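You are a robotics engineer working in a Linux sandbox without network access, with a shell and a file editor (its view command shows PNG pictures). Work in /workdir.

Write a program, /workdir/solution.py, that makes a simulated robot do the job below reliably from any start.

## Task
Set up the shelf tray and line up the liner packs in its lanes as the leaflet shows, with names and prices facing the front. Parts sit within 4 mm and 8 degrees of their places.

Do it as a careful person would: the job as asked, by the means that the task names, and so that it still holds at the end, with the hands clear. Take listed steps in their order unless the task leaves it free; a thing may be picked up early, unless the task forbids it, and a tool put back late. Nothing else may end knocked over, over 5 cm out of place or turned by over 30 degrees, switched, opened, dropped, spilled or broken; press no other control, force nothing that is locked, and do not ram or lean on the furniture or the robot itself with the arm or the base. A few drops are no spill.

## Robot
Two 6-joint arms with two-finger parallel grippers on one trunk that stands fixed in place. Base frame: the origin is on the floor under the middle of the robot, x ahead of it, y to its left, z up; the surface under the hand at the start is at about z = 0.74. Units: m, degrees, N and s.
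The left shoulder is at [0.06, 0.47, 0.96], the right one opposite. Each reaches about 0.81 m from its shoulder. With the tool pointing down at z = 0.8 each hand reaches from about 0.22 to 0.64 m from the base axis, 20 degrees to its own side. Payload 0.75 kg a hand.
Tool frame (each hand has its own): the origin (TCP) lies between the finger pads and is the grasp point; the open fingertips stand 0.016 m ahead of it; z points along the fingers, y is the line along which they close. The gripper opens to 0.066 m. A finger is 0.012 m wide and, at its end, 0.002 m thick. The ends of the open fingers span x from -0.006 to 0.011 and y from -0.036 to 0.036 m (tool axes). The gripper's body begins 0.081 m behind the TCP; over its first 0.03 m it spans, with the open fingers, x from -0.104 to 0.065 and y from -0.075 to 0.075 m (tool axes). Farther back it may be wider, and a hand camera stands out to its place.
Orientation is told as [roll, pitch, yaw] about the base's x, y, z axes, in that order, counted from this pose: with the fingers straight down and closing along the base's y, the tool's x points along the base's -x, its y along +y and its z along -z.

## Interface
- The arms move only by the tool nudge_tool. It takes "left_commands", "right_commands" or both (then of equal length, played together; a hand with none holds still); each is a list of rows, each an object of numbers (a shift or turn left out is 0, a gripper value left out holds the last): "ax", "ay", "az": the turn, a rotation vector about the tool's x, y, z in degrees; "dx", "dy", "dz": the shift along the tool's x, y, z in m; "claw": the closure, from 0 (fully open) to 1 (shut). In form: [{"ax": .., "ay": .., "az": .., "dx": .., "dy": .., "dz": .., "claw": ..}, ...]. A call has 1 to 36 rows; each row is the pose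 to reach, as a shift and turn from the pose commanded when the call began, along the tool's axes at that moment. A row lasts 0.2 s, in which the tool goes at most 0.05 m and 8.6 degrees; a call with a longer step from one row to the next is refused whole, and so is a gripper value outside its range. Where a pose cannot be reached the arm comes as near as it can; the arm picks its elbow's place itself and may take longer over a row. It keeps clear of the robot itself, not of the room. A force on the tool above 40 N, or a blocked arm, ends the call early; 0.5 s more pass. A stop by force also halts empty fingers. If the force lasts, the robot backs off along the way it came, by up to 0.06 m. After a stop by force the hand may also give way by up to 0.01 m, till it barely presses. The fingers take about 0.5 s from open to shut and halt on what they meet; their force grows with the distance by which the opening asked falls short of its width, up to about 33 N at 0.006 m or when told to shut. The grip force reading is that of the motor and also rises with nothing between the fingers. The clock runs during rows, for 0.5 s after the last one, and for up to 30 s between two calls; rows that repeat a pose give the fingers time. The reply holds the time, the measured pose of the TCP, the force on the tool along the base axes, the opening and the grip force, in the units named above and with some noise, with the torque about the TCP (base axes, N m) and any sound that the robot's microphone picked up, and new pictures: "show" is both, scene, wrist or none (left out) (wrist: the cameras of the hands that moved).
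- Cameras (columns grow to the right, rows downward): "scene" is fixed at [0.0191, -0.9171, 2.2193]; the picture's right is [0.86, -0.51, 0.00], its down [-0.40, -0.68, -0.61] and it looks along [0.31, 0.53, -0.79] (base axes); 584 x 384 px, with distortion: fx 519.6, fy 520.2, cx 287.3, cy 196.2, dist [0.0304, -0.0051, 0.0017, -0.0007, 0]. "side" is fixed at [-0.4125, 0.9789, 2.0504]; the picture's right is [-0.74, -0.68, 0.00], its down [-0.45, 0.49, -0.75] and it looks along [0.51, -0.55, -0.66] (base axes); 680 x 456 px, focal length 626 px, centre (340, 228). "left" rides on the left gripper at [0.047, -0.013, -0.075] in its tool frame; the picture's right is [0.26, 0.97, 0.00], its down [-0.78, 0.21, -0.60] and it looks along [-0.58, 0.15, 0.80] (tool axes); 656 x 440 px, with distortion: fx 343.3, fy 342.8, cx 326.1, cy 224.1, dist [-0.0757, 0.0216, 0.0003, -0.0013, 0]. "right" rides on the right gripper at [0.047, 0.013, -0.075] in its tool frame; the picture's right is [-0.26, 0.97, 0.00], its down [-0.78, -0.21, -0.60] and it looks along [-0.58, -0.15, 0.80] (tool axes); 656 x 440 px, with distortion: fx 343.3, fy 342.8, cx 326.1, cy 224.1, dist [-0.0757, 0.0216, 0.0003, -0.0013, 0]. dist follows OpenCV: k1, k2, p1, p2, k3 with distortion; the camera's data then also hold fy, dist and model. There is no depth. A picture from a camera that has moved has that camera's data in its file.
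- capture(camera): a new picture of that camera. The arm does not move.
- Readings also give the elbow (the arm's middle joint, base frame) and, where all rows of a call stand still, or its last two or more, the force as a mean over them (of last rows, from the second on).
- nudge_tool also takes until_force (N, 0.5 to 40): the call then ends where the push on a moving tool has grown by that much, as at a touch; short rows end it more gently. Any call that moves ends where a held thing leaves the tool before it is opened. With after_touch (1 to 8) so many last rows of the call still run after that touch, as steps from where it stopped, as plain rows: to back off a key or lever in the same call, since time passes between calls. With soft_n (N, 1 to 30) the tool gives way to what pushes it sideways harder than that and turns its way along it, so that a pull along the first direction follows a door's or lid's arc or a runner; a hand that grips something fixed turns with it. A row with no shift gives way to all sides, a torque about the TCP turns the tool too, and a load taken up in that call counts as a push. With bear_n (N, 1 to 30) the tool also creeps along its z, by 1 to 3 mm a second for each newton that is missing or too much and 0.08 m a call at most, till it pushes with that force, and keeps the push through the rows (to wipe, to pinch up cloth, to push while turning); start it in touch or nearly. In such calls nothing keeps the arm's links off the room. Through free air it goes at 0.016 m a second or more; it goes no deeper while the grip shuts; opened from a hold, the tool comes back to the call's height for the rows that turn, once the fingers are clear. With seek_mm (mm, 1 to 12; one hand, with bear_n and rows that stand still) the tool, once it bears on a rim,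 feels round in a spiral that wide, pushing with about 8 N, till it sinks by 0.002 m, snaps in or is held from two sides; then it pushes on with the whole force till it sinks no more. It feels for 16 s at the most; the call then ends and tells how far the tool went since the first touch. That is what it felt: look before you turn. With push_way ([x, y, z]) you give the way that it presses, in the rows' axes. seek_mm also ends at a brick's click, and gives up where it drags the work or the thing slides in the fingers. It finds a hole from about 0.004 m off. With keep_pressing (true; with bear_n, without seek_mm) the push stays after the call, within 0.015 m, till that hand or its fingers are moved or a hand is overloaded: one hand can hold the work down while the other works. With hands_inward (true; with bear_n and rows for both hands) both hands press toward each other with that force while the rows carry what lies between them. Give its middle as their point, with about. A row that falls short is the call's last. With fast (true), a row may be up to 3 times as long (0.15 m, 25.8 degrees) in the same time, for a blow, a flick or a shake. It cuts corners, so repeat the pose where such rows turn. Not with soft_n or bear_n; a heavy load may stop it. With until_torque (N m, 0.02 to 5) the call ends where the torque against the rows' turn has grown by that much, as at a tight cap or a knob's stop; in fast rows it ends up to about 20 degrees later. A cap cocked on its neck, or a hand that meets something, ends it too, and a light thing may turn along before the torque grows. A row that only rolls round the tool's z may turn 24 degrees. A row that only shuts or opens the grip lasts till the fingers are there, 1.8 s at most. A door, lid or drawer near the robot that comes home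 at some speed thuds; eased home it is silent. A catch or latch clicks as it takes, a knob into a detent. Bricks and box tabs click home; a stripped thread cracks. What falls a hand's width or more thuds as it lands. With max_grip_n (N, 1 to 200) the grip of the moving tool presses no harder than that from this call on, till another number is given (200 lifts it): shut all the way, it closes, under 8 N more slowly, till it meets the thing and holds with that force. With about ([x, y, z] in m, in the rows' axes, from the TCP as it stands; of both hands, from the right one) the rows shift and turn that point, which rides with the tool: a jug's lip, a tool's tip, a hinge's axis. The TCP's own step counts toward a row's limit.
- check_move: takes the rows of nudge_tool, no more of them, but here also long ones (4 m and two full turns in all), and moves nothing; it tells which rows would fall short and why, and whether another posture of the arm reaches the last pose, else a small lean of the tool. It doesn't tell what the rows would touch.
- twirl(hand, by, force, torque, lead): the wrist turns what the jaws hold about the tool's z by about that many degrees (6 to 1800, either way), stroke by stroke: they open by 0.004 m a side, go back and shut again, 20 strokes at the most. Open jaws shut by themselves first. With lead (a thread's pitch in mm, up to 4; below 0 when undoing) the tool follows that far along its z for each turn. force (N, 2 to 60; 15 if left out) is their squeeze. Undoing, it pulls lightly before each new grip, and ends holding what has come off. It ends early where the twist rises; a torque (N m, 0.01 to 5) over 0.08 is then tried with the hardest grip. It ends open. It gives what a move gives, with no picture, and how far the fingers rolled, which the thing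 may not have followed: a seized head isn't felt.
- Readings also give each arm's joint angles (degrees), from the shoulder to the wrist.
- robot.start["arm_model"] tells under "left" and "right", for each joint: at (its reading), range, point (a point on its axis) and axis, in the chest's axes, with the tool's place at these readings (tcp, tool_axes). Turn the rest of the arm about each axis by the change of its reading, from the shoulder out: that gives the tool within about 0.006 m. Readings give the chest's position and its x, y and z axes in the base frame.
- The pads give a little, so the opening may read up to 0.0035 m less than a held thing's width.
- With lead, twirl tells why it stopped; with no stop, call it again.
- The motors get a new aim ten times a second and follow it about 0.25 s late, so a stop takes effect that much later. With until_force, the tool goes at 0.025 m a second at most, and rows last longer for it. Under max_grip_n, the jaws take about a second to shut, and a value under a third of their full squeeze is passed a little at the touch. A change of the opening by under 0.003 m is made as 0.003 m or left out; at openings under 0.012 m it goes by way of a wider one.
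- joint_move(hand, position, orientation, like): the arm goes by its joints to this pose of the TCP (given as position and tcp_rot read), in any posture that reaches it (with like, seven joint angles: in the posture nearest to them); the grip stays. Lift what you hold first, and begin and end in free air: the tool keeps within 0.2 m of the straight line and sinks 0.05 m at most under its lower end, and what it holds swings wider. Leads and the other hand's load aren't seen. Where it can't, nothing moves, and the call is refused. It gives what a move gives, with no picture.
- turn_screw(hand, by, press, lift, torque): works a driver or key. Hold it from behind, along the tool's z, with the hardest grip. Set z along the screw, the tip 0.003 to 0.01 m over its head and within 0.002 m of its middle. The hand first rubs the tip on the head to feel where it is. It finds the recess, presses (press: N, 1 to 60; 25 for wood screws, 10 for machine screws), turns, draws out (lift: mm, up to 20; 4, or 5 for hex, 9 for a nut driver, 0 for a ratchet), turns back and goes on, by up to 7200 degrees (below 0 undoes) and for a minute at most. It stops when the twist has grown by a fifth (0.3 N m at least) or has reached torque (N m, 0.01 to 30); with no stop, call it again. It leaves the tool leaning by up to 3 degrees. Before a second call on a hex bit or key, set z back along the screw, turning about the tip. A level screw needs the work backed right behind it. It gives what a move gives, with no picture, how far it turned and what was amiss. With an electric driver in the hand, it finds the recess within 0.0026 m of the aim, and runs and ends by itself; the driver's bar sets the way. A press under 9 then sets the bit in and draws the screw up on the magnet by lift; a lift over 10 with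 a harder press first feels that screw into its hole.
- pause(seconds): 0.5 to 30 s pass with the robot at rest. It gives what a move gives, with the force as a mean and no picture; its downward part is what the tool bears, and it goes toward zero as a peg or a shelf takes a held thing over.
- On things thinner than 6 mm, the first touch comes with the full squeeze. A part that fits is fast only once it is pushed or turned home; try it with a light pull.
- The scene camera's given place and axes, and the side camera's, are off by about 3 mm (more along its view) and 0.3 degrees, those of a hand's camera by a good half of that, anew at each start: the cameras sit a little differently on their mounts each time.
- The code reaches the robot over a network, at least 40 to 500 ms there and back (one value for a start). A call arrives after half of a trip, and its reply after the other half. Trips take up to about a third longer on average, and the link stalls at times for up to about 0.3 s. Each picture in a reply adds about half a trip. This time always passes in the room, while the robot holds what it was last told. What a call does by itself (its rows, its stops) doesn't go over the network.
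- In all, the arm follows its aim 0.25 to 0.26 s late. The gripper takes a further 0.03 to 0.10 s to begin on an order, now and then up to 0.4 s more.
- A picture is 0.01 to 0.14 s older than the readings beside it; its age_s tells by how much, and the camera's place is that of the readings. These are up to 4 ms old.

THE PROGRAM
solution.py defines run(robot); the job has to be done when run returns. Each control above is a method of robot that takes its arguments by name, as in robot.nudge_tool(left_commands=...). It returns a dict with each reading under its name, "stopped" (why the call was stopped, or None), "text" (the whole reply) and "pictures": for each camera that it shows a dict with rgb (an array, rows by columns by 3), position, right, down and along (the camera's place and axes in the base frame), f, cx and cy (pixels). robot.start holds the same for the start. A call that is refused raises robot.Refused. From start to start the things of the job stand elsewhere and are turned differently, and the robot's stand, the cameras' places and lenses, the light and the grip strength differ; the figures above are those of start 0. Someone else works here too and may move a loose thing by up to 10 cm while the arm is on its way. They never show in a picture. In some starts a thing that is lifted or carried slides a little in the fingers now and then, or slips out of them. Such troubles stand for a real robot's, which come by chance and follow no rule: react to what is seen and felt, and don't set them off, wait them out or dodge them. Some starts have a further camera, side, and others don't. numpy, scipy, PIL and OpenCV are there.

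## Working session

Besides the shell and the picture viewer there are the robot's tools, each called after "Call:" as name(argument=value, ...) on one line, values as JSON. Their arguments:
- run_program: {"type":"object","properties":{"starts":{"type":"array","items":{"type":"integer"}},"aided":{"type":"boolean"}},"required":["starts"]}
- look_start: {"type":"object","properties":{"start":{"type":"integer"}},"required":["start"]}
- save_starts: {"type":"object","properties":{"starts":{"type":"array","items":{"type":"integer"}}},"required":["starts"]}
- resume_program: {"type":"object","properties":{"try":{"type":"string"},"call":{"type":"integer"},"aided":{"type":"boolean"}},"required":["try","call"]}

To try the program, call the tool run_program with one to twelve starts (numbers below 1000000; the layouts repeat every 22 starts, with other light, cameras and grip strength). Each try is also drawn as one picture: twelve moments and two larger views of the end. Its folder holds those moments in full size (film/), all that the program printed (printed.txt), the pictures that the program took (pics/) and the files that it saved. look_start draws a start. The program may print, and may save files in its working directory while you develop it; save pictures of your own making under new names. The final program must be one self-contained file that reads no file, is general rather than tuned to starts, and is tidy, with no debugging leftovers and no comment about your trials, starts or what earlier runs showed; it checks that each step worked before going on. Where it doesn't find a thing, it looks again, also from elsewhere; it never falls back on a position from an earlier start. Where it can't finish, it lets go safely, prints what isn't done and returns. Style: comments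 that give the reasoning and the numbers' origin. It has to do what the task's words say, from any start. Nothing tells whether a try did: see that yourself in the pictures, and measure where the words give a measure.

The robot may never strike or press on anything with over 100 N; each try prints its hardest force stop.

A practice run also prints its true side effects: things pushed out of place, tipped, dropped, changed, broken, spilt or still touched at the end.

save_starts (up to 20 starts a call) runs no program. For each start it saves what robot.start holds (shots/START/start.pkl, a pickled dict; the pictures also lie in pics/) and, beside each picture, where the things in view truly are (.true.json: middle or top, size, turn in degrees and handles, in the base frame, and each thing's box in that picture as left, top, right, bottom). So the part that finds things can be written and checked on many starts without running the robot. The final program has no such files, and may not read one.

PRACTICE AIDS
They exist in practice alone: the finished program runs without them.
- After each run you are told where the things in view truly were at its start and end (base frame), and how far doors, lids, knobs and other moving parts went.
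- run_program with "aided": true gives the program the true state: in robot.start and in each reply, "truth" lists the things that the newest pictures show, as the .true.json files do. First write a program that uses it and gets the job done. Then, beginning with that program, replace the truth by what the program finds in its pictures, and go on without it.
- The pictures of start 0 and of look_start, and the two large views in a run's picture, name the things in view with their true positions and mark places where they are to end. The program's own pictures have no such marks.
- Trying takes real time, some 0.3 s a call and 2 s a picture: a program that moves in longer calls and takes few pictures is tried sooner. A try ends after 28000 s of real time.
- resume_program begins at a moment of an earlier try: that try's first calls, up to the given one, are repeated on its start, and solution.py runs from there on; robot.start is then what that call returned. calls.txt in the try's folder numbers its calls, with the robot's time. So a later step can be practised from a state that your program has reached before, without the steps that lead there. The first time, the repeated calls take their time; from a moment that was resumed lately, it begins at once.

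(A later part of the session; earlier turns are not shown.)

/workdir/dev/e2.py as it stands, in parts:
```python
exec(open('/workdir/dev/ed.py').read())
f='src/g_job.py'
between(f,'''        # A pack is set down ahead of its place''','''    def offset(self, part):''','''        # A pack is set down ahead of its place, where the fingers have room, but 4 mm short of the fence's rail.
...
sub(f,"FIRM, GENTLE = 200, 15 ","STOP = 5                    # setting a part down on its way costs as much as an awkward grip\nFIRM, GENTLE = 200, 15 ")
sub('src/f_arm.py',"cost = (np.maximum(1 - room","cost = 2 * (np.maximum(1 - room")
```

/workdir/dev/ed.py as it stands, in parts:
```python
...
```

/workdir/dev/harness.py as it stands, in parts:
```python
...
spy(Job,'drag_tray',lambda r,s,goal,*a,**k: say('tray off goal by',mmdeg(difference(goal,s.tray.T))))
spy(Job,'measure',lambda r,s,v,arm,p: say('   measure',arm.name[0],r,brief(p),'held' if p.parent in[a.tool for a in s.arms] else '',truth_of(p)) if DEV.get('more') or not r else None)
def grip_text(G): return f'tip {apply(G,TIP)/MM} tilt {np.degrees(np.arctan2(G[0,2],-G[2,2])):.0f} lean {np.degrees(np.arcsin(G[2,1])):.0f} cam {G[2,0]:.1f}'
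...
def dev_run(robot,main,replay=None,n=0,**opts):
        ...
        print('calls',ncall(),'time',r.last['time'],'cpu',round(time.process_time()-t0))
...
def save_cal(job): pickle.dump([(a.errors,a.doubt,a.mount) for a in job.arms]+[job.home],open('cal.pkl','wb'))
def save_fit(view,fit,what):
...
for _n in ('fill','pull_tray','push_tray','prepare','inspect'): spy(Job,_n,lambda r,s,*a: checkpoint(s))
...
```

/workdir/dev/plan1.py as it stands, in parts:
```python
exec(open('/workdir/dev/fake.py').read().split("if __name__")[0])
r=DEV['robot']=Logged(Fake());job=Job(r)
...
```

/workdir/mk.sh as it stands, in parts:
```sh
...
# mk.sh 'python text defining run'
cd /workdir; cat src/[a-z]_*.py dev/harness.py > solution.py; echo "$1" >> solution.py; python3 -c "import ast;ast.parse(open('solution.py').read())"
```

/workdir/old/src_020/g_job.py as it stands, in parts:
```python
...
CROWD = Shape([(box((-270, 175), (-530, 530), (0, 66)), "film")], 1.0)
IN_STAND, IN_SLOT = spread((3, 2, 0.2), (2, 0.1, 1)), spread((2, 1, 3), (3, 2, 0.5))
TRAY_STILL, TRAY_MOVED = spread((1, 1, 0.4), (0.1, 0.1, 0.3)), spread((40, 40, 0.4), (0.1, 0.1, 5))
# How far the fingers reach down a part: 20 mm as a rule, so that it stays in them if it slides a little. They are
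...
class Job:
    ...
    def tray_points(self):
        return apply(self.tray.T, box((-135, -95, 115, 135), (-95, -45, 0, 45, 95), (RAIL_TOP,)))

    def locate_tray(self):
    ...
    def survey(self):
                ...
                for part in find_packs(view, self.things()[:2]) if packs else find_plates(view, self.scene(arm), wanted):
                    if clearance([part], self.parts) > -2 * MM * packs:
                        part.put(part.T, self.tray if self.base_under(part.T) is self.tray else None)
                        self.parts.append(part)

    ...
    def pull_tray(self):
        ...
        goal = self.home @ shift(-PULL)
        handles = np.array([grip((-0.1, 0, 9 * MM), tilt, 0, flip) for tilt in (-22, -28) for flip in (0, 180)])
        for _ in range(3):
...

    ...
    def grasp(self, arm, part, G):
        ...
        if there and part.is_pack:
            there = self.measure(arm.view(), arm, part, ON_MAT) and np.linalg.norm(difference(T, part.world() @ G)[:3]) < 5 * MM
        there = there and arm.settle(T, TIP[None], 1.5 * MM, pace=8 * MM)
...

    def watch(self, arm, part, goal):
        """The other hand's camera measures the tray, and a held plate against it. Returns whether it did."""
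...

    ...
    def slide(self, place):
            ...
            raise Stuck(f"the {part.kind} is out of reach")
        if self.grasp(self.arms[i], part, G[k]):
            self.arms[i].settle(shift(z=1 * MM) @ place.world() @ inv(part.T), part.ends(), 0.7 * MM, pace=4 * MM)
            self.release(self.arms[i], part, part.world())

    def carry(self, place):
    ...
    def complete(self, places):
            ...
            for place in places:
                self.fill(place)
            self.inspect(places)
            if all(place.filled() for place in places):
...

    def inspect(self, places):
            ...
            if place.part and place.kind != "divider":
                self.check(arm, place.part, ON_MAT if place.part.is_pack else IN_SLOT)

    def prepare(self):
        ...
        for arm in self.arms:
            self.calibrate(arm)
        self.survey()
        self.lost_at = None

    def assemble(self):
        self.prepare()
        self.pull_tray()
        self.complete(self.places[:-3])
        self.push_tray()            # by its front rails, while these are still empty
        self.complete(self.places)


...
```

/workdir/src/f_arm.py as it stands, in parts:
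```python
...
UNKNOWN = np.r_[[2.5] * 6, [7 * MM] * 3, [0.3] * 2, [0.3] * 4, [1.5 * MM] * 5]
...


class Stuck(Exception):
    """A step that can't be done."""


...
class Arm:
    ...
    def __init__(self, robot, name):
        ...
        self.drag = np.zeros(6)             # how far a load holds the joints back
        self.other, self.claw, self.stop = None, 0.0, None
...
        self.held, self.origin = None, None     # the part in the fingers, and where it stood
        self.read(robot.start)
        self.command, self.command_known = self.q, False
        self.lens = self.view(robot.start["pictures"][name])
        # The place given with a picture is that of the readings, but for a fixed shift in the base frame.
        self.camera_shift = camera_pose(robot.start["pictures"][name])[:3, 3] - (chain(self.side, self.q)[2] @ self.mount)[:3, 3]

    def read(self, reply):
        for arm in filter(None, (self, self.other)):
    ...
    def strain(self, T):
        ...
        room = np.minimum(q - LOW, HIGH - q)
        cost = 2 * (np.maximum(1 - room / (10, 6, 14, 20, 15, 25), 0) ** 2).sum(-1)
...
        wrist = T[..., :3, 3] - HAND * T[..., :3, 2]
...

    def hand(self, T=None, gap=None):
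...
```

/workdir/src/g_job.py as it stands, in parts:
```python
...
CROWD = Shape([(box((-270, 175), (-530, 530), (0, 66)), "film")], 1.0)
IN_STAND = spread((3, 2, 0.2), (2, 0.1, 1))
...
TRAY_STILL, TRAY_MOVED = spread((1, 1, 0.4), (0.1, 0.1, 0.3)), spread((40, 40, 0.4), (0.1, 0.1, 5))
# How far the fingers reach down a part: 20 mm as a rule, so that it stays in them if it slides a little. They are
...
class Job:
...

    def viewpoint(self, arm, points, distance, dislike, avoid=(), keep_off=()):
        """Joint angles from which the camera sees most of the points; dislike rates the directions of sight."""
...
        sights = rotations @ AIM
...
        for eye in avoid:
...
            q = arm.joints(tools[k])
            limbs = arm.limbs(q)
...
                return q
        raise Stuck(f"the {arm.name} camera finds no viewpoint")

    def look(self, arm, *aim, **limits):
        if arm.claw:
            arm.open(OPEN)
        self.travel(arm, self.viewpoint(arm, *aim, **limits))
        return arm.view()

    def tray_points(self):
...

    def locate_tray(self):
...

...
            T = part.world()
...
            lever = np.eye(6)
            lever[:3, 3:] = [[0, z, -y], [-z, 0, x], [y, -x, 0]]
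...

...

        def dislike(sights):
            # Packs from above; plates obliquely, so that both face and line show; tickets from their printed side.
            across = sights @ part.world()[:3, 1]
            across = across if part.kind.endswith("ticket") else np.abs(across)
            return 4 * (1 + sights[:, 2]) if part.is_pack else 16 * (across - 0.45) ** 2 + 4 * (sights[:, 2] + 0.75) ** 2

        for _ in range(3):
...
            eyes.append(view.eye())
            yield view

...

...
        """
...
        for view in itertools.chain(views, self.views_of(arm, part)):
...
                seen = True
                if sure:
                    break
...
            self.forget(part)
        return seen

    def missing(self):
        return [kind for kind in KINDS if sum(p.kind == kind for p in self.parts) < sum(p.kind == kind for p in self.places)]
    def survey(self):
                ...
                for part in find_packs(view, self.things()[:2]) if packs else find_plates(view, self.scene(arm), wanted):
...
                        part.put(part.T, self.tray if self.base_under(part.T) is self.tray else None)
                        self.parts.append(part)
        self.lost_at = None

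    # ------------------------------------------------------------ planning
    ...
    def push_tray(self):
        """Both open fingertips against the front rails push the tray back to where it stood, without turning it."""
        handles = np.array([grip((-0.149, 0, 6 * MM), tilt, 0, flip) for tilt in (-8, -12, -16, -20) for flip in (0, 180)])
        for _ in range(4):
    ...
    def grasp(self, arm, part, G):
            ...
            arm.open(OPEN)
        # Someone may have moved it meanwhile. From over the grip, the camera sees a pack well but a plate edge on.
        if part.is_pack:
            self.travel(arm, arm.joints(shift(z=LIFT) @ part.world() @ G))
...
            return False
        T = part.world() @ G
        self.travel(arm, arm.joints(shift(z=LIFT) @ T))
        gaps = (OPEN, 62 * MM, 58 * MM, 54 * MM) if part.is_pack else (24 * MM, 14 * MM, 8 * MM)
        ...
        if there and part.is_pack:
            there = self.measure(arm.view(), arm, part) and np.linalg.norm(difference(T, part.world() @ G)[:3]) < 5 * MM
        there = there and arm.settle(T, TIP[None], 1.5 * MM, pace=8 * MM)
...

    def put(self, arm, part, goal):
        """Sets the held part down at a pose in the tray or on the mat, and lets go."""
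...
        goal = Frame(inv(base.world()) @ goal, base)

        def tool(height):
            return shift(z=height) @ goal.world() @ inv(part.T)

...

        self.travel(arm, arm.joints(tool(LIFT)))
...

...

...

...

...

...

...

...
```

View /workdir/v/a.png

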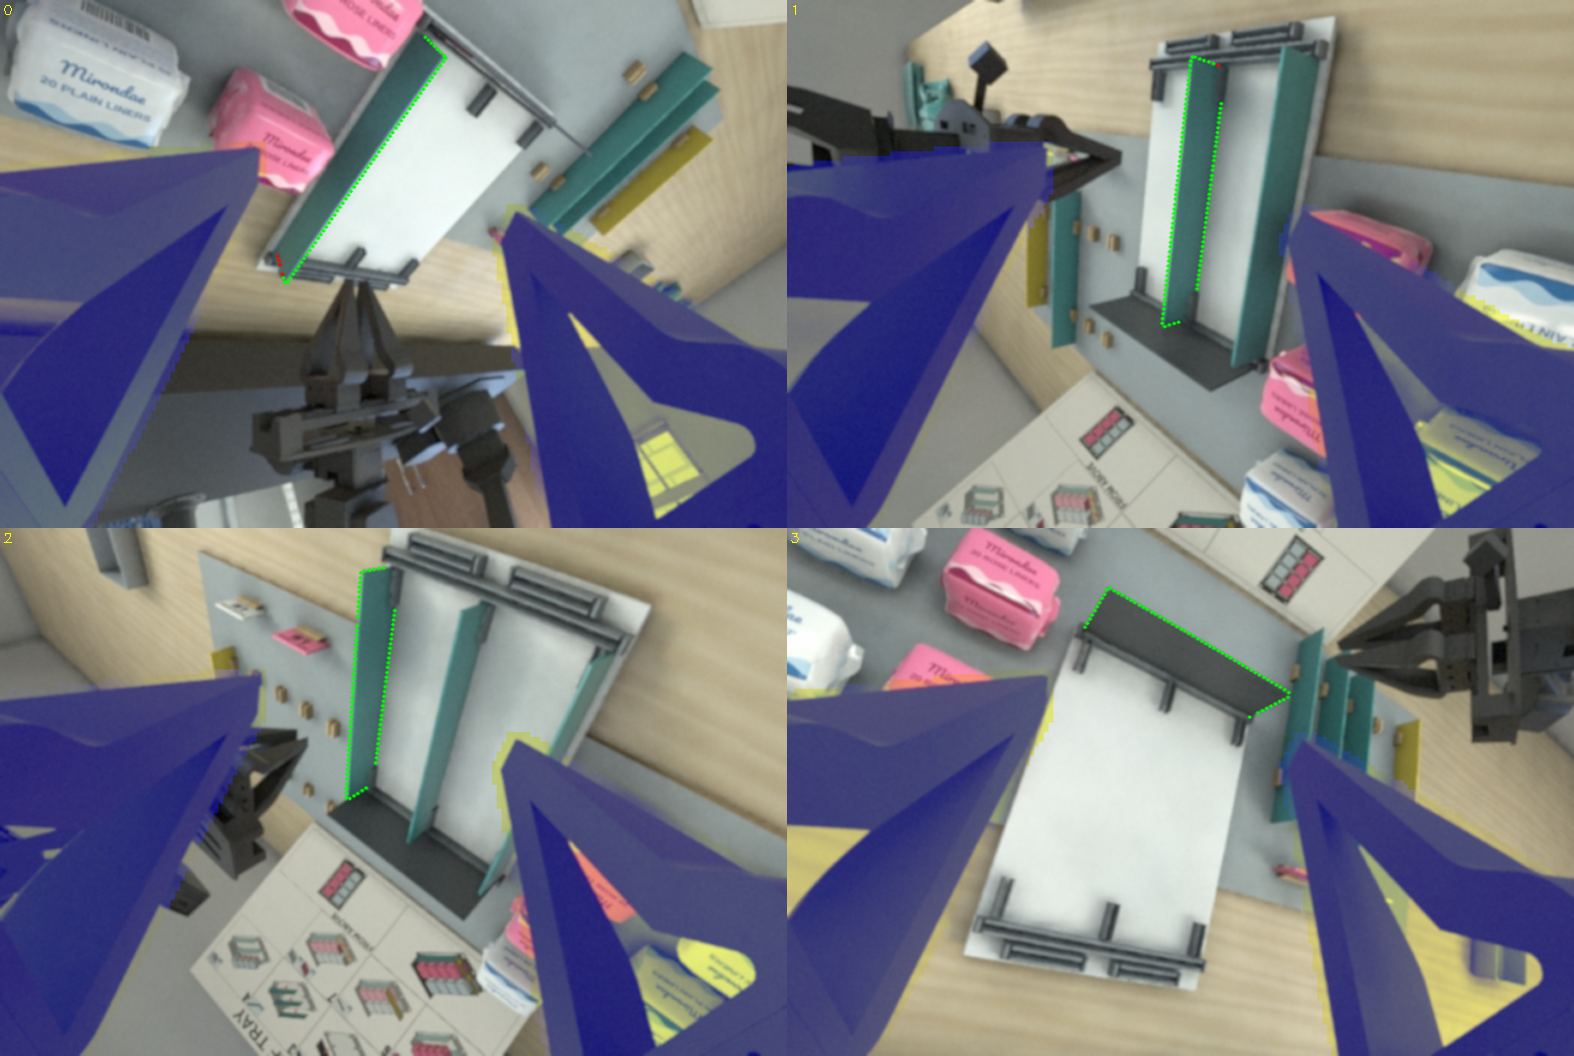

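```bash
cd /workdir && cp -r src old/src_020 && cat > /tmp/e1.py <<'E'
import sys; sys.path.insert(0,'/workdir/dev')
from ed import sub,between
F='src/f_arm.py';J='src/g_job.py'
# --- the robot's stand, falling short, restlessness
sub(F,'''        wrist = T[..., :3, 3] - HAND * T[..., :3, 2]
        cost = 2 * (np.maximum(1 - room / (10, 6, 14, 20, 15, 25), 0) ** 2).sum(-1)
        return np.where((room.min(-1) > 0) & (np.hypot(wrist[..., 0], wrist[..., 1]) > 0.22), cost, np.inf)
''','''        cost = 2 * (np.maximum(1 - room / (10, 6, 14, 20, 15, 25), 0) ** 2).sum(-1)
        # The wrist keeps off the trunk, and the hand's body off the robot's stand (check_move: x 0.19, z 0.86).
        wrist = T[..., :3, 3] - HAND * T[..., :3, 2]
        x, _, z = np.moveaxis(T[..., :3, :3] @ BODY.corners[:8].T + T[..., :3, 3:], -2, 0)
        clear = (np.hypot(wrist[..., 0], wrist[..., 1]) > 0.22) & ((x > 0.2) | (z > 0.885)).all(-1)
        return np.where((room.min(-1) > 0) & clear, cost + self.whim * RANDOM.random(cost.shape), np.inf)
''')
sub(F,'''        self.other, self.claw, self.stop = None, 0.0, None
''','''        self.other, self.claw, self.stop = None, 0.0, None
        self.whim = 0       # chance in the choice of poses, so that a step that failed is tried another way
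''')
sub(F,'''

class Stuck(Exception):''','''RANDOM = np.random.default_rng(0)


class Stuck(Exception):''')
sub(F,'''                self.command, self.command_known = self.q, False
                return False
''','''                self.command, self.command_known = self.q, False
                return False
            if any("out of reach" in key for key in reply):
                self.command, self.command_known = self.q - play(self.side, self.q)[0], False
                raise Stuck(f"the {self.name} arm falls short")
''')
# --- viewpoints
between(J,'    def viewpoint(','    def look(','''    def viewpoint(self, arm, points, distance, dislike, avoid=(), keep_off=()):
        """Joint angles from which the camera sees most of the points; dislike rates the directions of sight."""
        rotations, farther = np.tile(SIGHTS, (3, 1, 1)), np.repeat((0, 0.3, 0.7), len(SIGHTS))
        sights = rotations @ AIM
        eyes = points.mean(0) - sights * distance * (1 + farther[:, None])
        tools = np.tile(np.eye(4), (len(eyes), 1, 1))
        tools[:, :3, :3], tools[:, :3, 3] = rotations, eyes
        tools = tools @ inv(arm.mount)
        cost = arm.strain(tools) + dislike(sights) + 1.4 * farther + np.abs(solve(arm.side, tools) - arm.q).max(1) / 300
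        for eye in avoid:
            cost += 2 * np.exp(-((eyes - eye) ** 2).sum(1) / 0.07 ** 2)
        rotations, eyes, tools, cost = (a[cost < np.inf] for a in (rotations, eyes, tools, cost))
        other = arm.other.limbs()[:7] + list(keep_off)
        seen = arm.lens.shows(arm.lens.pixels((points - eyes[:, None]) @ rotations))
        for k, point in enumerate(points):
            seen[:, k] &= cast(self.parts + other, point, eyes - point)[0] > 1
        for k in np.argsort(cost + 4 * (1 - seen.mean(1))):
            q = arm.joints(tools[k])
            limbs = arm.limbs(q)
            if (clearance(limbs, other + arm.other.limbs()[7:], 0.06) >= 0.06
                    and clearance(limbs, self.things() + [self.crowd], 0.03) >= 0.03):
                return q
        raise Stuck(f"the {arm.name} camera finds no viewpoint")

''')
sub(J,'''        return apply(self.tray.T, box((-135, -95, 115, 135), (-95, -45, 0, 45, 95), (RAIL_TOP,)))
''','''        """Places on the tray's rim and rails, whose outlines tell where it is."""
        return apply(self.tray.T, np.r_[box((-140, -70, 0, 70, 140), (-102, 102), (FLOOR,)),
                                        box((-140, -100, 120), (-50, 0, 50), (RAIL_TOP,))])
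''')
# --- plates: a prior that tells a plate in its slot from one beside it
sub(J,'''IN_STAND, IN_SLOT = spread((3, 2, 0.2), (2, 0.1, 1)), spread((2, 1, 3), (3, 2, 0.5))
''','''IN_STAND = spread((3, 2, 0.2), (2, 0.1, 1))
# A plate in the tray stands on its floor, in the slot or 6 mm beside it, or else has an end up on a rail.
ON_FLOOR, ON_RAIL = spread((2, 3, 0.5), (4, 0.2, 0.7)), spread((2, 2, 5), (4, 4, 0.7))
''')
between(J,'    def measure(self','    def views_of(','''    def measure(self, view, arm, part):
        """Moves a part to where a picture shows it. Returns whether it is there."""
        scene, in_tray = self.scene(arm), self.base_under(part.world()) is self.tray
        if part.is_pack and part is arm.held:       # its print tells where its top is, but hardly how it is tilted
            return fit_print(view, part, scene, spread((2, 0.05, 2), 0.02)) > 0
        if part.is_pack:        # for the same reason it is first stood upright, so that errors don't add up
            T = part.world()
            part.put(flat(*T[:2, 3], MAT_TOP + FLOOR * MM * in_tray, yaw_of(T)), part.parent)
            return fit_print(view, part, scene, ON_MAT) > 0
        priors = (ON_FLOOR, ON_RAIL) if in_tray else (IN_STAND,)
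        if part is arm.other.held:      # it can slide along the fingers and swing about the line between them
            x, y, z = apply(inv(pose(part.T[:3, :3], TIP - 4 * MM * Z)), part.T[:3, 3])
            lever = np.eye(6)
            lever[:3, 3:] = [[0, z, -y], [-z, 0, x], [y, -x, 0]]
            priors = [lever @ spread((slide, 1.2, slide), (1.2, swing, 0.5)) @ lever.T for slide, swing in ((2, 2), (6, 10))]
        return any(Fit(view, [part], scene, part, prior).good for prior in priors)

''')
between(J,'    def views_of(','    def missing(','''    def views_of(self, arm, part, keep_off=()):
        """Pictures of a part from up to three viewpoints that suit it; with the tray, if it is in or over that."""
        heights = (1,) if part.is_pack else (0.3, 1)
        marks = box((-0.5, -0.4, -0.2, 0, 0.2, 0.4, 0.5), (-0.4, 0.4), heights) * (part.length, part.thickness, part.height) / MM
        points, distance, eyes = apply(part.world(), marks), 0.18 + part.length / 3, []
        if self.base_under(part.world()) is self.tray:
            points, distance = np.r_[points, self.tray_points()], max(distance + 0.03, 0.26)

        def dislike(sights):
            # Packs from above; plates obliquely, so that both face and line show; tickets from their printed side.
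            across = sights @ part.world()[:3, 1]
            across = across if part.kind.endswith("ticket") else np.abs(across)
            return 4 * (1 + sights[:, 2]) if part.is_pack else 16 * (across - 0.45) ** 2 + 4 * (sights[:, 2] + 0.75) ** 2

        for _ in range(3):
            view = self.look(arm, points, distance, dislike, avoid=eyes, keep_off=keep_off)
            eyes.append(view.eye())
            yield view

    def check(self, arm, part, views=()):
        """Measures a part in these views or in new ones. A part that is in none of them is forgotten.

        A part in the tray is measured against the tray in the same picture, so that the arm's errors drop out.
        """
        seen = False
        for view in itertools.chain(views, self.views_of(arm, part)):
            sure = part.parent is not self.tray or self.see_tray(view, arm)
            if (sure or not seen) and self.measure(view, arm, part):
                seen = True
                if sure:
                    break
        if not seen:
            self.forget(part)
        return seen

''')
sub(J,'''                    if clearance([part], self.parts) > -2 * MM * packs:
''','''                    if not packs or all(np.linalg.norm(difference(p.world(), part.T)[:2]) > 0.04 for p in self.parts if p.is_pack):
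''')
between(J,'        # Someone may have moved it meanwhile.','        T = part.world() @ G\n','''        # Someone may have moved it meanwhile. From over the grip, the camera sees a pack well but a plate edge on.
        if part.is_pack:
            self.travel(arm, arm.joints(shift(z=LIFT) @ part.world() @ G))
        if not (part.is_pack and self.measure(arm.view(), arm, part) or self.check(arm, part)):
            return False
''')
sub(J,'self.measure(arm.view(), arm, part, ON_MAT) and','self.measure(arm.view(), arm, part) and')
between(J,'    def watch(','    def release(','''    def put(self, arm, part, goal):
        """Sets the held part down at a pose in the tray or on the mat, and lets go."""
        base, watcher = self.base_under(goal), arm.other
        goal = Frame(inv(base.world()) @ goal, base)

        def tool(height):
            return shift(z=height) @ goal.world() @ inv(part.T)

        def watched(views):
            """The other hand's camera measures the tray, and a held plate against it."""
            return any(self.see_tray(view, watcher) and self.measure(view, watcher, part) for view in views)

        self.travel(arm, arm.joints(tool(LIFT)))
        low = arm.limbs(arm.joints(tool(0)))[:7]
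        for attempt in range(6):
            if arm.held is None or self.dropped(arm):
                return
            if part.is_pack:
                view = arm.view()
                if base is self.tray and not self.see_tray(view, arm) and attempt:
                    self.check_tray(watcher, low)
                self.measure(view, arm, part)
                arm.settle(tool(0.07), part.ends(), 1.5 * MM)
            elif attempt % 3 == 0:
                arm.line(tool(0.035))
                watched(self.views_of(watcher, part, low))
            arm.settle(tool(0.017), part.ends(), 0.7 * MM, pace=8 * MM)
            if self.dropped(arm):
                return
            arm.line(tool(-1.5 * MM), pace=4 * MM, learn=False)
            if self.dropped(arm):
                return
            if not part.is_pack:
                watched([watcher.view()])
            # On a rail a plate would stand 12 mm high, and beside one 6 mm to the side.
            miss = np.abs(arm.miss(tool(0), part.ends()) @ goal.world()[:3, :3]).max(0)
            if miss[2] < 7 * MM and (part.is_pack or miss[1] < 3 * MM):
                return self.release(arm, part, goal.world())
            arm.line(tool(LIFT if part.is_pack else 0.022))
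        raise Stuck(f"the {part.kind} doesn't go down")

''')
sub(J,'''            arm.open(OPEN)
            self.check(arm, part, ON_MAT, [arm.view()])
        else:
            self.check(arm.other, part, IN_SLOT, [arm.other.view()])
''','''            self.check(arm, part)
        else:
            self.check(arm.other, part, [arm.other.view()])
''')
sub(J,'''        if self.grasp(self.arms[i], part, G[k]):
            self.arms[i].settle(shift(z=1 * MM) @ place.world() @ inv(part.T), part.ends(), 0.7 * MM, pace=4 * MM)
            self.release(self.arms[i], part, part.world())
''','''        # The way to go was measured against the tray; where it starts, the hand's own camera tells best.
        arm, way = self.arms[i], inv(part.world()) @ place.world()
        if self.grasp(arm, part, G[k]):
            goal = place.world()
            if np.linalg.norm(difference(goal, arm.origin @ way)[:2]) < 5 * MM:
                goal[:2, 3] = (arm.origin @ way)[:2, 3]
            arm.settle(shift(z=1 * MM) @ goal @ inv(part.T), part.ends(), 0.7 * MM, pace=4 * MM)
            self.release(arm, part, part.world())
''')
between(J,'    def fill(','    def complete(','''    def insist(self, action, *arguments):
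        """Does a step; if it gets stuck, frees the hands and tries it twice more, in other poses."""
        for whim in (0, 1.5, 4):
            for arm in self.arms:
                arm.whim = whim
            try:
                return action(*arguments)
            except (Stuck, self.robot.Refused) as error:
                trouble = error
                self.free_hands()
        raise trouble

    def fill(self, place):
        """Brings a part to its place and sees that it sits there."""
        slides = 0
        for _ in range(10):
            # A pack that has been slid gets one more go if it is over 1.8 mm off, while there is room to work.
            if place.filled(1.8 if slides == 1 else 2.8):
                return
            if self.lost_at is not None:
                self.survey()
            if place.kind.endswith("pack") and place.filled(25, 15):
                slides += 1
                self.slide(place)
            else:
                self.carry(place)
        if not place.filled():
            raise Stuck(f"the {place.kind} doesn't come to sit in its place")

''')
sub(J,'''                self.fill(place)
            self.inspect(places)''','''                self.insist(self.fill, place)
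            self.insist(self.inspect, places)''')
sub(J,'self.check(arm, place.part, ON_MAT if place.part.is_pack else IN_SLOT)','self.check(arm, place.part)')
sub(J,'''            self.calibrate(arm)
        self.survey()
        self.lost_at = None
''','''            self.insist(self.calibrate, arm)
        self.insist(self.survey)
''')
sub(J,'''        self.pull_tray()
''','''        self.insist(self.pull_tray)
''')
sub(J,'''        self.push_tray()            #''','''        self.insist(self.push_tray)     #''')
sub(J,'''                        self.parts.append(part)
''','''                        self.parts.append(part)
        self.lost_at = None
''')
sub(J,'''        if not choice:
''','''        if not choice:
            self.lost_at = self.mat.world()[:3, 3]
''')
H='dev/harness.py'
sub(H,"lambda r,s,v,arm,p,prior: say('   measure'","lambda r,s,v,arm,p: say('   measure'")
sub(H,"        if robot: pickle.dump(r.log,open('log.pkl','wb'))\n","        if robot: pickle.dump(r.log,open('log.pkl','wb')); pickle.dump(DEV.get('meas',[]),open('meas.pkl','wb'))\n")
open('/workdir/'+H,'a').write('''def snapshot(job):
    tag=lambda p: 'tray' if p.parent is job.tray else None if p.parent is None else [a.tool for a in job.arms].index(p.parent)
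    return dict(arms=[{k:getattr(a,k) for k in ('errors','mount','q','gap')} for a in job.arms],tray=job.tray.T,mat=job.mat.world(),home=job.home,
                parts=[(p.kind,p.T,tag(p),p.shape is SHAPES[p.kind,True]) for p in job.parts],places=[job.parts.index(p.part) if p.part in job.parts else None for p in job.places])
def m0(s,v,arm,p=None): DEV.setdefault('meas',[]).append(dict(call=ncall(),arm=s.arms.index(arm),part=s.parts.index(p) if p in s.parts else None,before=snapshot(s),by=__import__('sys')._getframe(2).f_code.co_name))
def m1(r,s,v,arm,p=None): DEV['meas'][-1].update(ok=bool(r),tray=s.tray.T,T=p.world() if p else None)
spy(Job,'measure',m1,m0); spy(Job,'see_tray',m1,m0)
''')
E
python3 /tmp/e1.py && sed -i 's/for tilt in (-22, -28) for flip/for tilt in (-16, -22, -28) for flip/' src/g_job.py && ./mk.sh '' && python3 dev/plan1.py 2>&1 | cut -c1-250
```

```text
y0 0.05
0.1 back plate[588,-264,748,0] 7.4 R tip [-28.8   0.   46. ] tilt 0 lean 0 q3 51 |  2.1 L tip [57.6  0.  46. ] tilt -36 lean 0 q3 54 |
0.2 divider[588,-210,748,0] 6.1 R tip [-36.8   0.   22. ] tilt 0 lean 0 q3 51 |  0.8 L tip [-36.8   0.   22. ] tilt 24 lean -0 q3 49 |
0.0 divider[588,-110,748,0] 1.1 R tip [-36.8   0.   22. ] tilt 30 lean -0 q3 48 |
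0.0 divider[588,-160,748,0] 0.3 R tip [ 0.  0. 22.] tilt 18 lean -0 q3 55 |
0.1 plain pack[448,320,748,-90] 0.3 L tip [ 0.  0. 39.] tilt 18 lean -0 q3 56 |
0.1 plain pack[553,425,748,-90] 0.0 L tip [ 0.  0. 39.] tilt 0 lean 0 q3 55 |
0.1 plain pack[553,215,748,-90] 0.0 L tip [ 0.  0. 39.] tilt 0 lean 0 q3 52 |
0.1 plain pack[658,320,748,-90] 5.2 L tip [ 0.   0.  32.4] tilt 0 lean 15 q3 48 |
0.2 rose pack[448,215,748,-90] 4.6 L tip [ 0.  0. 39.] tilt 30 lean 0  q3 39 |
0.2 rose pack[448,425,748,-90] 0.3 L tip [ 0.  0. 39.] tilt 18 lean -0 q3 51 |
0.1 rose pack[553,320,748,-90] 0.0 L tip [ 0.  0. 39.] tilt 6 lean -0 q3 53 |
0.1 rose pack[658,215,748,-90] 8.0 L tip [ 0.   0.  32.4] tilt 18 lean 14  q3 41 |
0.0 fence[588,-320,748,0] 1.2 R tip [-57.6   0.   24. ] tilt 6 lean 0  q3 49 |
0.0 plain ticket[418,-260,748,-90] 5.2 R tip [ 0.  0. 22.] tilt -12 lean 0 q3 53 |  0.1 L tip [ 0.  0. 22.] tilt 12 lean -0 q3 58 |
0.0 rose ticket[418,-150,748,-90] 0.1 R tip [ 0.  0. 22.] tilt -12 lean 0 q3 53 |
y0 0
0.0 back plate[588,-314,748,0] 7.9 R tip [-76.8   0.   46. ] tilt 42 lean -0 q3 52 |
0.1 divider[588,-160,748,0] 5.6 R tip [-36.8   0.   22. ] tilt 12 lean -0 q3 54 |  0.3 L tip [-36.8   0.   22. ] tilt 12 lean -0 q3 54 |
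0.0 divider[588,-210,748,0] 0.5 R tip [-36.8   0.   22. ] tilt 18 lean -0 q3 60 |
0.0 divider[588,-260,748,0] 0.2 R tip [-36.8   0.   22. ] tilt 0 lean 0 q3 62 |
0.1 plain pack[448,270,748,162] 0.7 L tip [ 0.  0. 39.] tilt 24 lean -0 q3 48 |
0.1 plain pack[553,375,748,-28] 0.7 L tip [ 0.  0. 39.] tilt 12 lean 0  q3 54 |
0.0 plain pack[553,165,748,162] 0.8 L tip [ 0.  0. 39.] tilt -6 lean 0  q3 48 |
0.0 plain pack[658,270,748,-33] 1.7 L tip [ 0.  0. 39.] tilt 24 lean 0  q3 56 |
0.4 rose pack[448,165,748,4] 6.0 L tip [ 0.  0. 39.] tilt 18 lean -0 q3 62 |  0.7 R tip [ 0.  0. 39.] tilt -24 lean 0 q3 48 |
0.2 rose pack[448,375,748,-128] 0.9 L tip [ 0.  0. 39.] tilt 30 lean -0 q3 49 |
0.1 rose pack[553,270,748,-68] 0.3 L tip [ 0.  0. 39.] tilt 18 lean -0 q3 51 |
0.1 rose pack[658,165,748,118] 6.7 L tip [ 0.  0. 39.] tilt -36 lean 0 q3 47 |  0.3 L tip [ 0.  0. 39.] tilt 18 lean -0 q3 65 |
0.0 fence[588,-370,748,0] 0.4 R tip [-28.8   0.   24. ] tilt 0 lean 0 q3 49 |
0.0 plain ticket[418,-310,748,-90] 0.5 R tip [ 0.  0. 22.] tilt -24 lean 0 q3 56 |
0.0 rose ticket[418,-200,748,-90] 0.0 R tip [ 0.  0. 22.] tilt 0 lean 0 q3 55 |
y0 -0.05
0.0 back plate[588,-364,748,0] 4.5 R tip [-76.8   0.   46. ] tilt 24 lean -0 q3 46 |
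0.1 divider[588,-210,748,0] 0.8 R tip [-36.8   0.   22. ] tilt 24 lean -0 q3 49 |
0.0 divider[588,-310,748,0] 0.2 R tip [ 0.  0. 22.] tilt 0 lean 0 q3 49 |
0.0 divider[588,-260,748,0] 0.2 R tip [-36.8   0.   22. ] tilt 0 lean 0 q3 62 |
0.1 plain pack[553,115,748,-90] 5.9 L tip [ 0.   0.  32.4] tilt 18 lean -14 q3 45 |
0.1 plain pack[448,220,748,-90] 0.5 L tip [ 0.  0. 39.] tilt 24 lean -0 q3 55 |
0.1 plain pack[553,325,748,-90] 0.1 L tip [ 0.  0. 39.] tilt 12 lean -0 q3 57 |
0.1 plain pack[658,220,748,-90] 7.5 L tip [ 0.   0.  32.4] tilt 18 lean 14  q3 43 |
0.3 rose pack[448,115,748,-90] 5.8 L tip [ 0.  0. 39.] tilt 24 lean -0 q3 51 |  0.3 R tip [ 0.  0. 39.] tilt -18 lean 0 q3 56 |
0.3 rose pack[448,325,748,-90] 5.6 L tip [ 0.  0. 39.] tilt 24 lean -0 q3 51 |  0.0 R tip [ 0.  0. 39.] tilt 0 lean 0 q3 55 |
0.2 rose pack[553,220,748,-90] 0.9 L tip [ 0.  0. 39.] tilt 30 lean -0 q3 49 |
0.2 rose pack[658,115,748,-90] 11.7 L tip [ 0.   0.  28.2] tilt 30 lean 21  q3 49 |
0.0 fence[588,-420,748,0] 0.0 R tip [ 0.  0. 24.] tilt 0 lean 0 q3 57 |
0.0 plain ticket[418,-360,748,-90] 0.1 R tip [ 0.  0. 22.] tilt -12 lean 0 q3 58 |
0.0 rose ticket[418,-250,748,-90] 0.0 R tip [ 0.  0. 22.] tilt 0 lean 0 q3 71 |
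```

```bash
cd /workdir && cat > dev/plan2.py <<'E'
exec(open('/workdir/dev/fake.py').read().split("if __name__")[0])
r=DEV['robot']=Logged(Fake());job=Job(r)
for a in job.arms: a.jump(job.rest(a))
for y0 in(.05,0,-.05):
    world(job,y0);print('y0',y0)
    for name,s,g,H in (('pull',job.home,job.home@shift(-PULL),[(grip((-0.1, 0, 9 * MM), t, 0, f),t,f) for t in (-16,-22, -28) for f in (0, 180)]),('push',job.home@shift(-PULL),job.home,[(grip((-0.149, 0, 6 * MM), t, 0, f),t,f) for t in (-8,-12,-16,-20) for f in (0, 180)])):
        for a in job.arms: print(name,a.name,[(t,f,round(float(job.effort(a,s@G)+job.effort(a,g@G)),1)) for G,t,f in H])
    for a in job.arms:
        t0=time.time();q=job.viewpoint(a,job.tray_points(),.27,lambda s:3*(1+s[:,2]));print(time.time()-t0,q,(a.pose_at(q)@a.mount)[:3,3]/MM)
E
python3 dev/plan2.py
```

```text
y0 0.05
pull left [(-16, 0, 0.0), (-16, 180, inf), (-22, 0, 0.0), (-22, 180, inf), (-28, 0, 0.0), (-28, 180, inf)]
pull right [(-16, 0, inf), (-16, 180, inf), (-22, 0, inf), (-22, 180, inf), (-28, 0, inf), (-28, 180, inf)]
push left [(-8, 0, 0.0), (-8, 180, inf), (-12, 0, inf), (-12, 180, inf), (-16, 0, inf), (-16, 180, inf), (-20, 0, inf), (-20, 180, inf)]
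push right [(-8, 0, inf), (-8, 180, inf), (-12, 0, inf), (-12, 180, inf), (-16, 0, inf), (-16, 180, inf), (-20, 0, inf), (-20, 180, inf)]
0.03818678855895996 [-47.5  33.6  53.7  19.7  69.2 142.9] [ 512.4   81.8 1108.3]
0.03483390808105469 [  64.2   40.9   50.   -42.2   70.3 -110.1] [ 418.    9. 1089.]
y0 0
pull left [(-16, 0, 1.5), (-16, 180, inf), (-22, 0, 0.1), (-22, 180, inf), (-28, 0, 0.0), (-28, 180, inf)]
pull right [(-16, 0, 1.5), (-16, 180, inf), (-22, 0, 0.1), (-22, 180, inf), (-28, 0, 0.0), (-28, 180, inf)]
push left [(-8, 0, 0.1), (-8, 180, inf), (-12, 0, inf), (-12, 180, inf), (-16, 0, inf), (-16, 180, inf), (-20, 0, inf), (-20, 180, inf)]
push right [(-8, 0, 0.1), (-8, 180, inf), (-12, 0, inf), (-12, 180, inf), (-16, 0, inf), (-16, 180, inf), (-20, 0, inf), (-20, 180, inf)]
0.03595423698425293 [-61.7  29.8  69.4  44.1  62.6 106. ] [ 418.   41. 1089.]
0.03576183319091797 [  61.7   29.8   69.4  -44.1   62.6 -106. ] [ 418.  -41. 1089.]
y0 -0.05
pull left [(-16, 0, inf), (-16, 180, inf), (-22, 0, inf), (-22, 180, inf), (-28, 0, inf), (-28, 180, inf)]
pull right [(-16, 0, 0.0), (-16, 180, inf), (-22, 0, 0.0), (-22, 180, inf), (-28, 0, 0.0), (-28, 180, inf)]
push left [(-8, 0, inf), (-8, 180, inf), (-12, 0, inf), (-12, 180, inf), (-16, 0, inf), (-16, 180, inf), (-20, 0, inf), (-20, 180, inf)]
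push right [(-8, 0, 0.0), (-8, 180, inf), (-12, 0, inf), (-12, 180, inf), (-16, 0, inf), (-16, 180, inf), (-20, 0, inf), (-20, 180, inf)]
0.03466916084289551 [-64.2  40.9  50.   42.2  70.3 110.1] [ 418.   -9. 1089.]
0.03842926025390625 [  47.5   33.6   53.7  -19.7   69.2 -142.9] [ 512.4  -81.8 1108.3]
```

```bash
cd /workdir && cat > /tmp/e2.py <<'E'
import sys; sys.path.insert(0,'/workdir/dev')
from ed import sub,between
F='src/f_arm.py';J='src/g_job.py'
sub(F,"(check_move: x 0.19, z 0.86)","(check_move: x 0.175, z 0.86)")
sub(F,"@ BODY.corners[:8].T + T","@ box((-115, 65), (-75, 75), (-125, -81)).T + T")
sub(F,"((x > 0.2) | (z > 0.885))","((x > 0.185) | (z > 0.885))")
sub(J,"for tilt in (-8, -12, -16, -20)","for tilt in (-4, -8, -12, -16)")
E
python3 /tmp/e2.py; ./mk.sh ''; python3 dev/plan2.py | grep -v '^0'; ./mk.sh 'def run(robot): dev_run(robot,main,draw=save_fit,bad=1)'; df -h /workdir | tail -1
```

```text
y0 0.05
pull left [(-16, 0, 0.0), (-16, 180, inf), (-22, 0, 0.0), (-22, 180, inf), (-28, 0, 0.0), (-28, 180, inf)]
pull right [(-16, 0, inf), (-16, 180, inf), (-22, 0, inf), (-22, 180, inf), (-28, 0, inf), (-28, 180, inf)]
push left [(-8, 0, 0.0), (-8, 180, inf), (-12, 0, 0.0), (-12, 180, inf), (-16, 0, inf), (-16, 180, inf), (-20, 0, inf), (-20, 180, inf)]
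push right [(-8, 0, inf), (-8, 180, inf), (-12, 0, inf), (-12, 180, inf), (-16, 0, inf), (-16, 180, inf), (-20, 0, inf), (-20, 180, inf)]
y0 0
pull left [(-16, 0, 1.5), (-16, 180, inf), (-22, 0, 0.1), (-22, 180, inf), (-28, 0, 0.0), (-28, 180, inf)]
pull right [(-16, 0, 1.5), (-16, 180, inf), (-22, 0, 0.1), (-22, 180, inf), (-28, 0, 0.0), (-28, 180, inf)]
push left [(-8, 0, 0.1), (-8, 180, inf), (-12, 0, 0.0), (-12, 180, inf), (-16, 0, inf), (-16, 180, inf), (-20, 0, inf), (-20, 180, inf)]
push right [(-8, 0, 0.1), (-8, 180, inf), (-12, 0, 0.0), (-12, 180, inf), (-16, 0, inf), (-16, 180, inf), (-20, 0, inf), (-20, 180, inf)]
y0 -0.05
pull left [(-16, 0, inf), (-16, 180, inf), (-22, 0, inf), (-22, 180, inf), (-28, 0, inf), (-28, 180, inf)]
pull right [(-16, 0, 0.0), (-16, 180, inf), (-22, 0, 0.0), (-22, 180, inf), (-28, 0, 0.0), (-28, 180, inf)]
push left [(-8, 0, inf), (-8, 180, inf), (-12, 0, inf), (-12, 180, inf), (-16, 0, inf), (-16, 180, inf), (-20, 0, inf), (-20, 180, inf)]
push right [(-8, 0, 0.0), (-8, 180, inf), (-12, 0, 0.0), (-12, 180, inf), (-16, 0, inf), (-16, 180, inf), (-20, 0, inf), (-20, 180, inf)]
/dev/vda        252G  2.8G   79G   4% /
```

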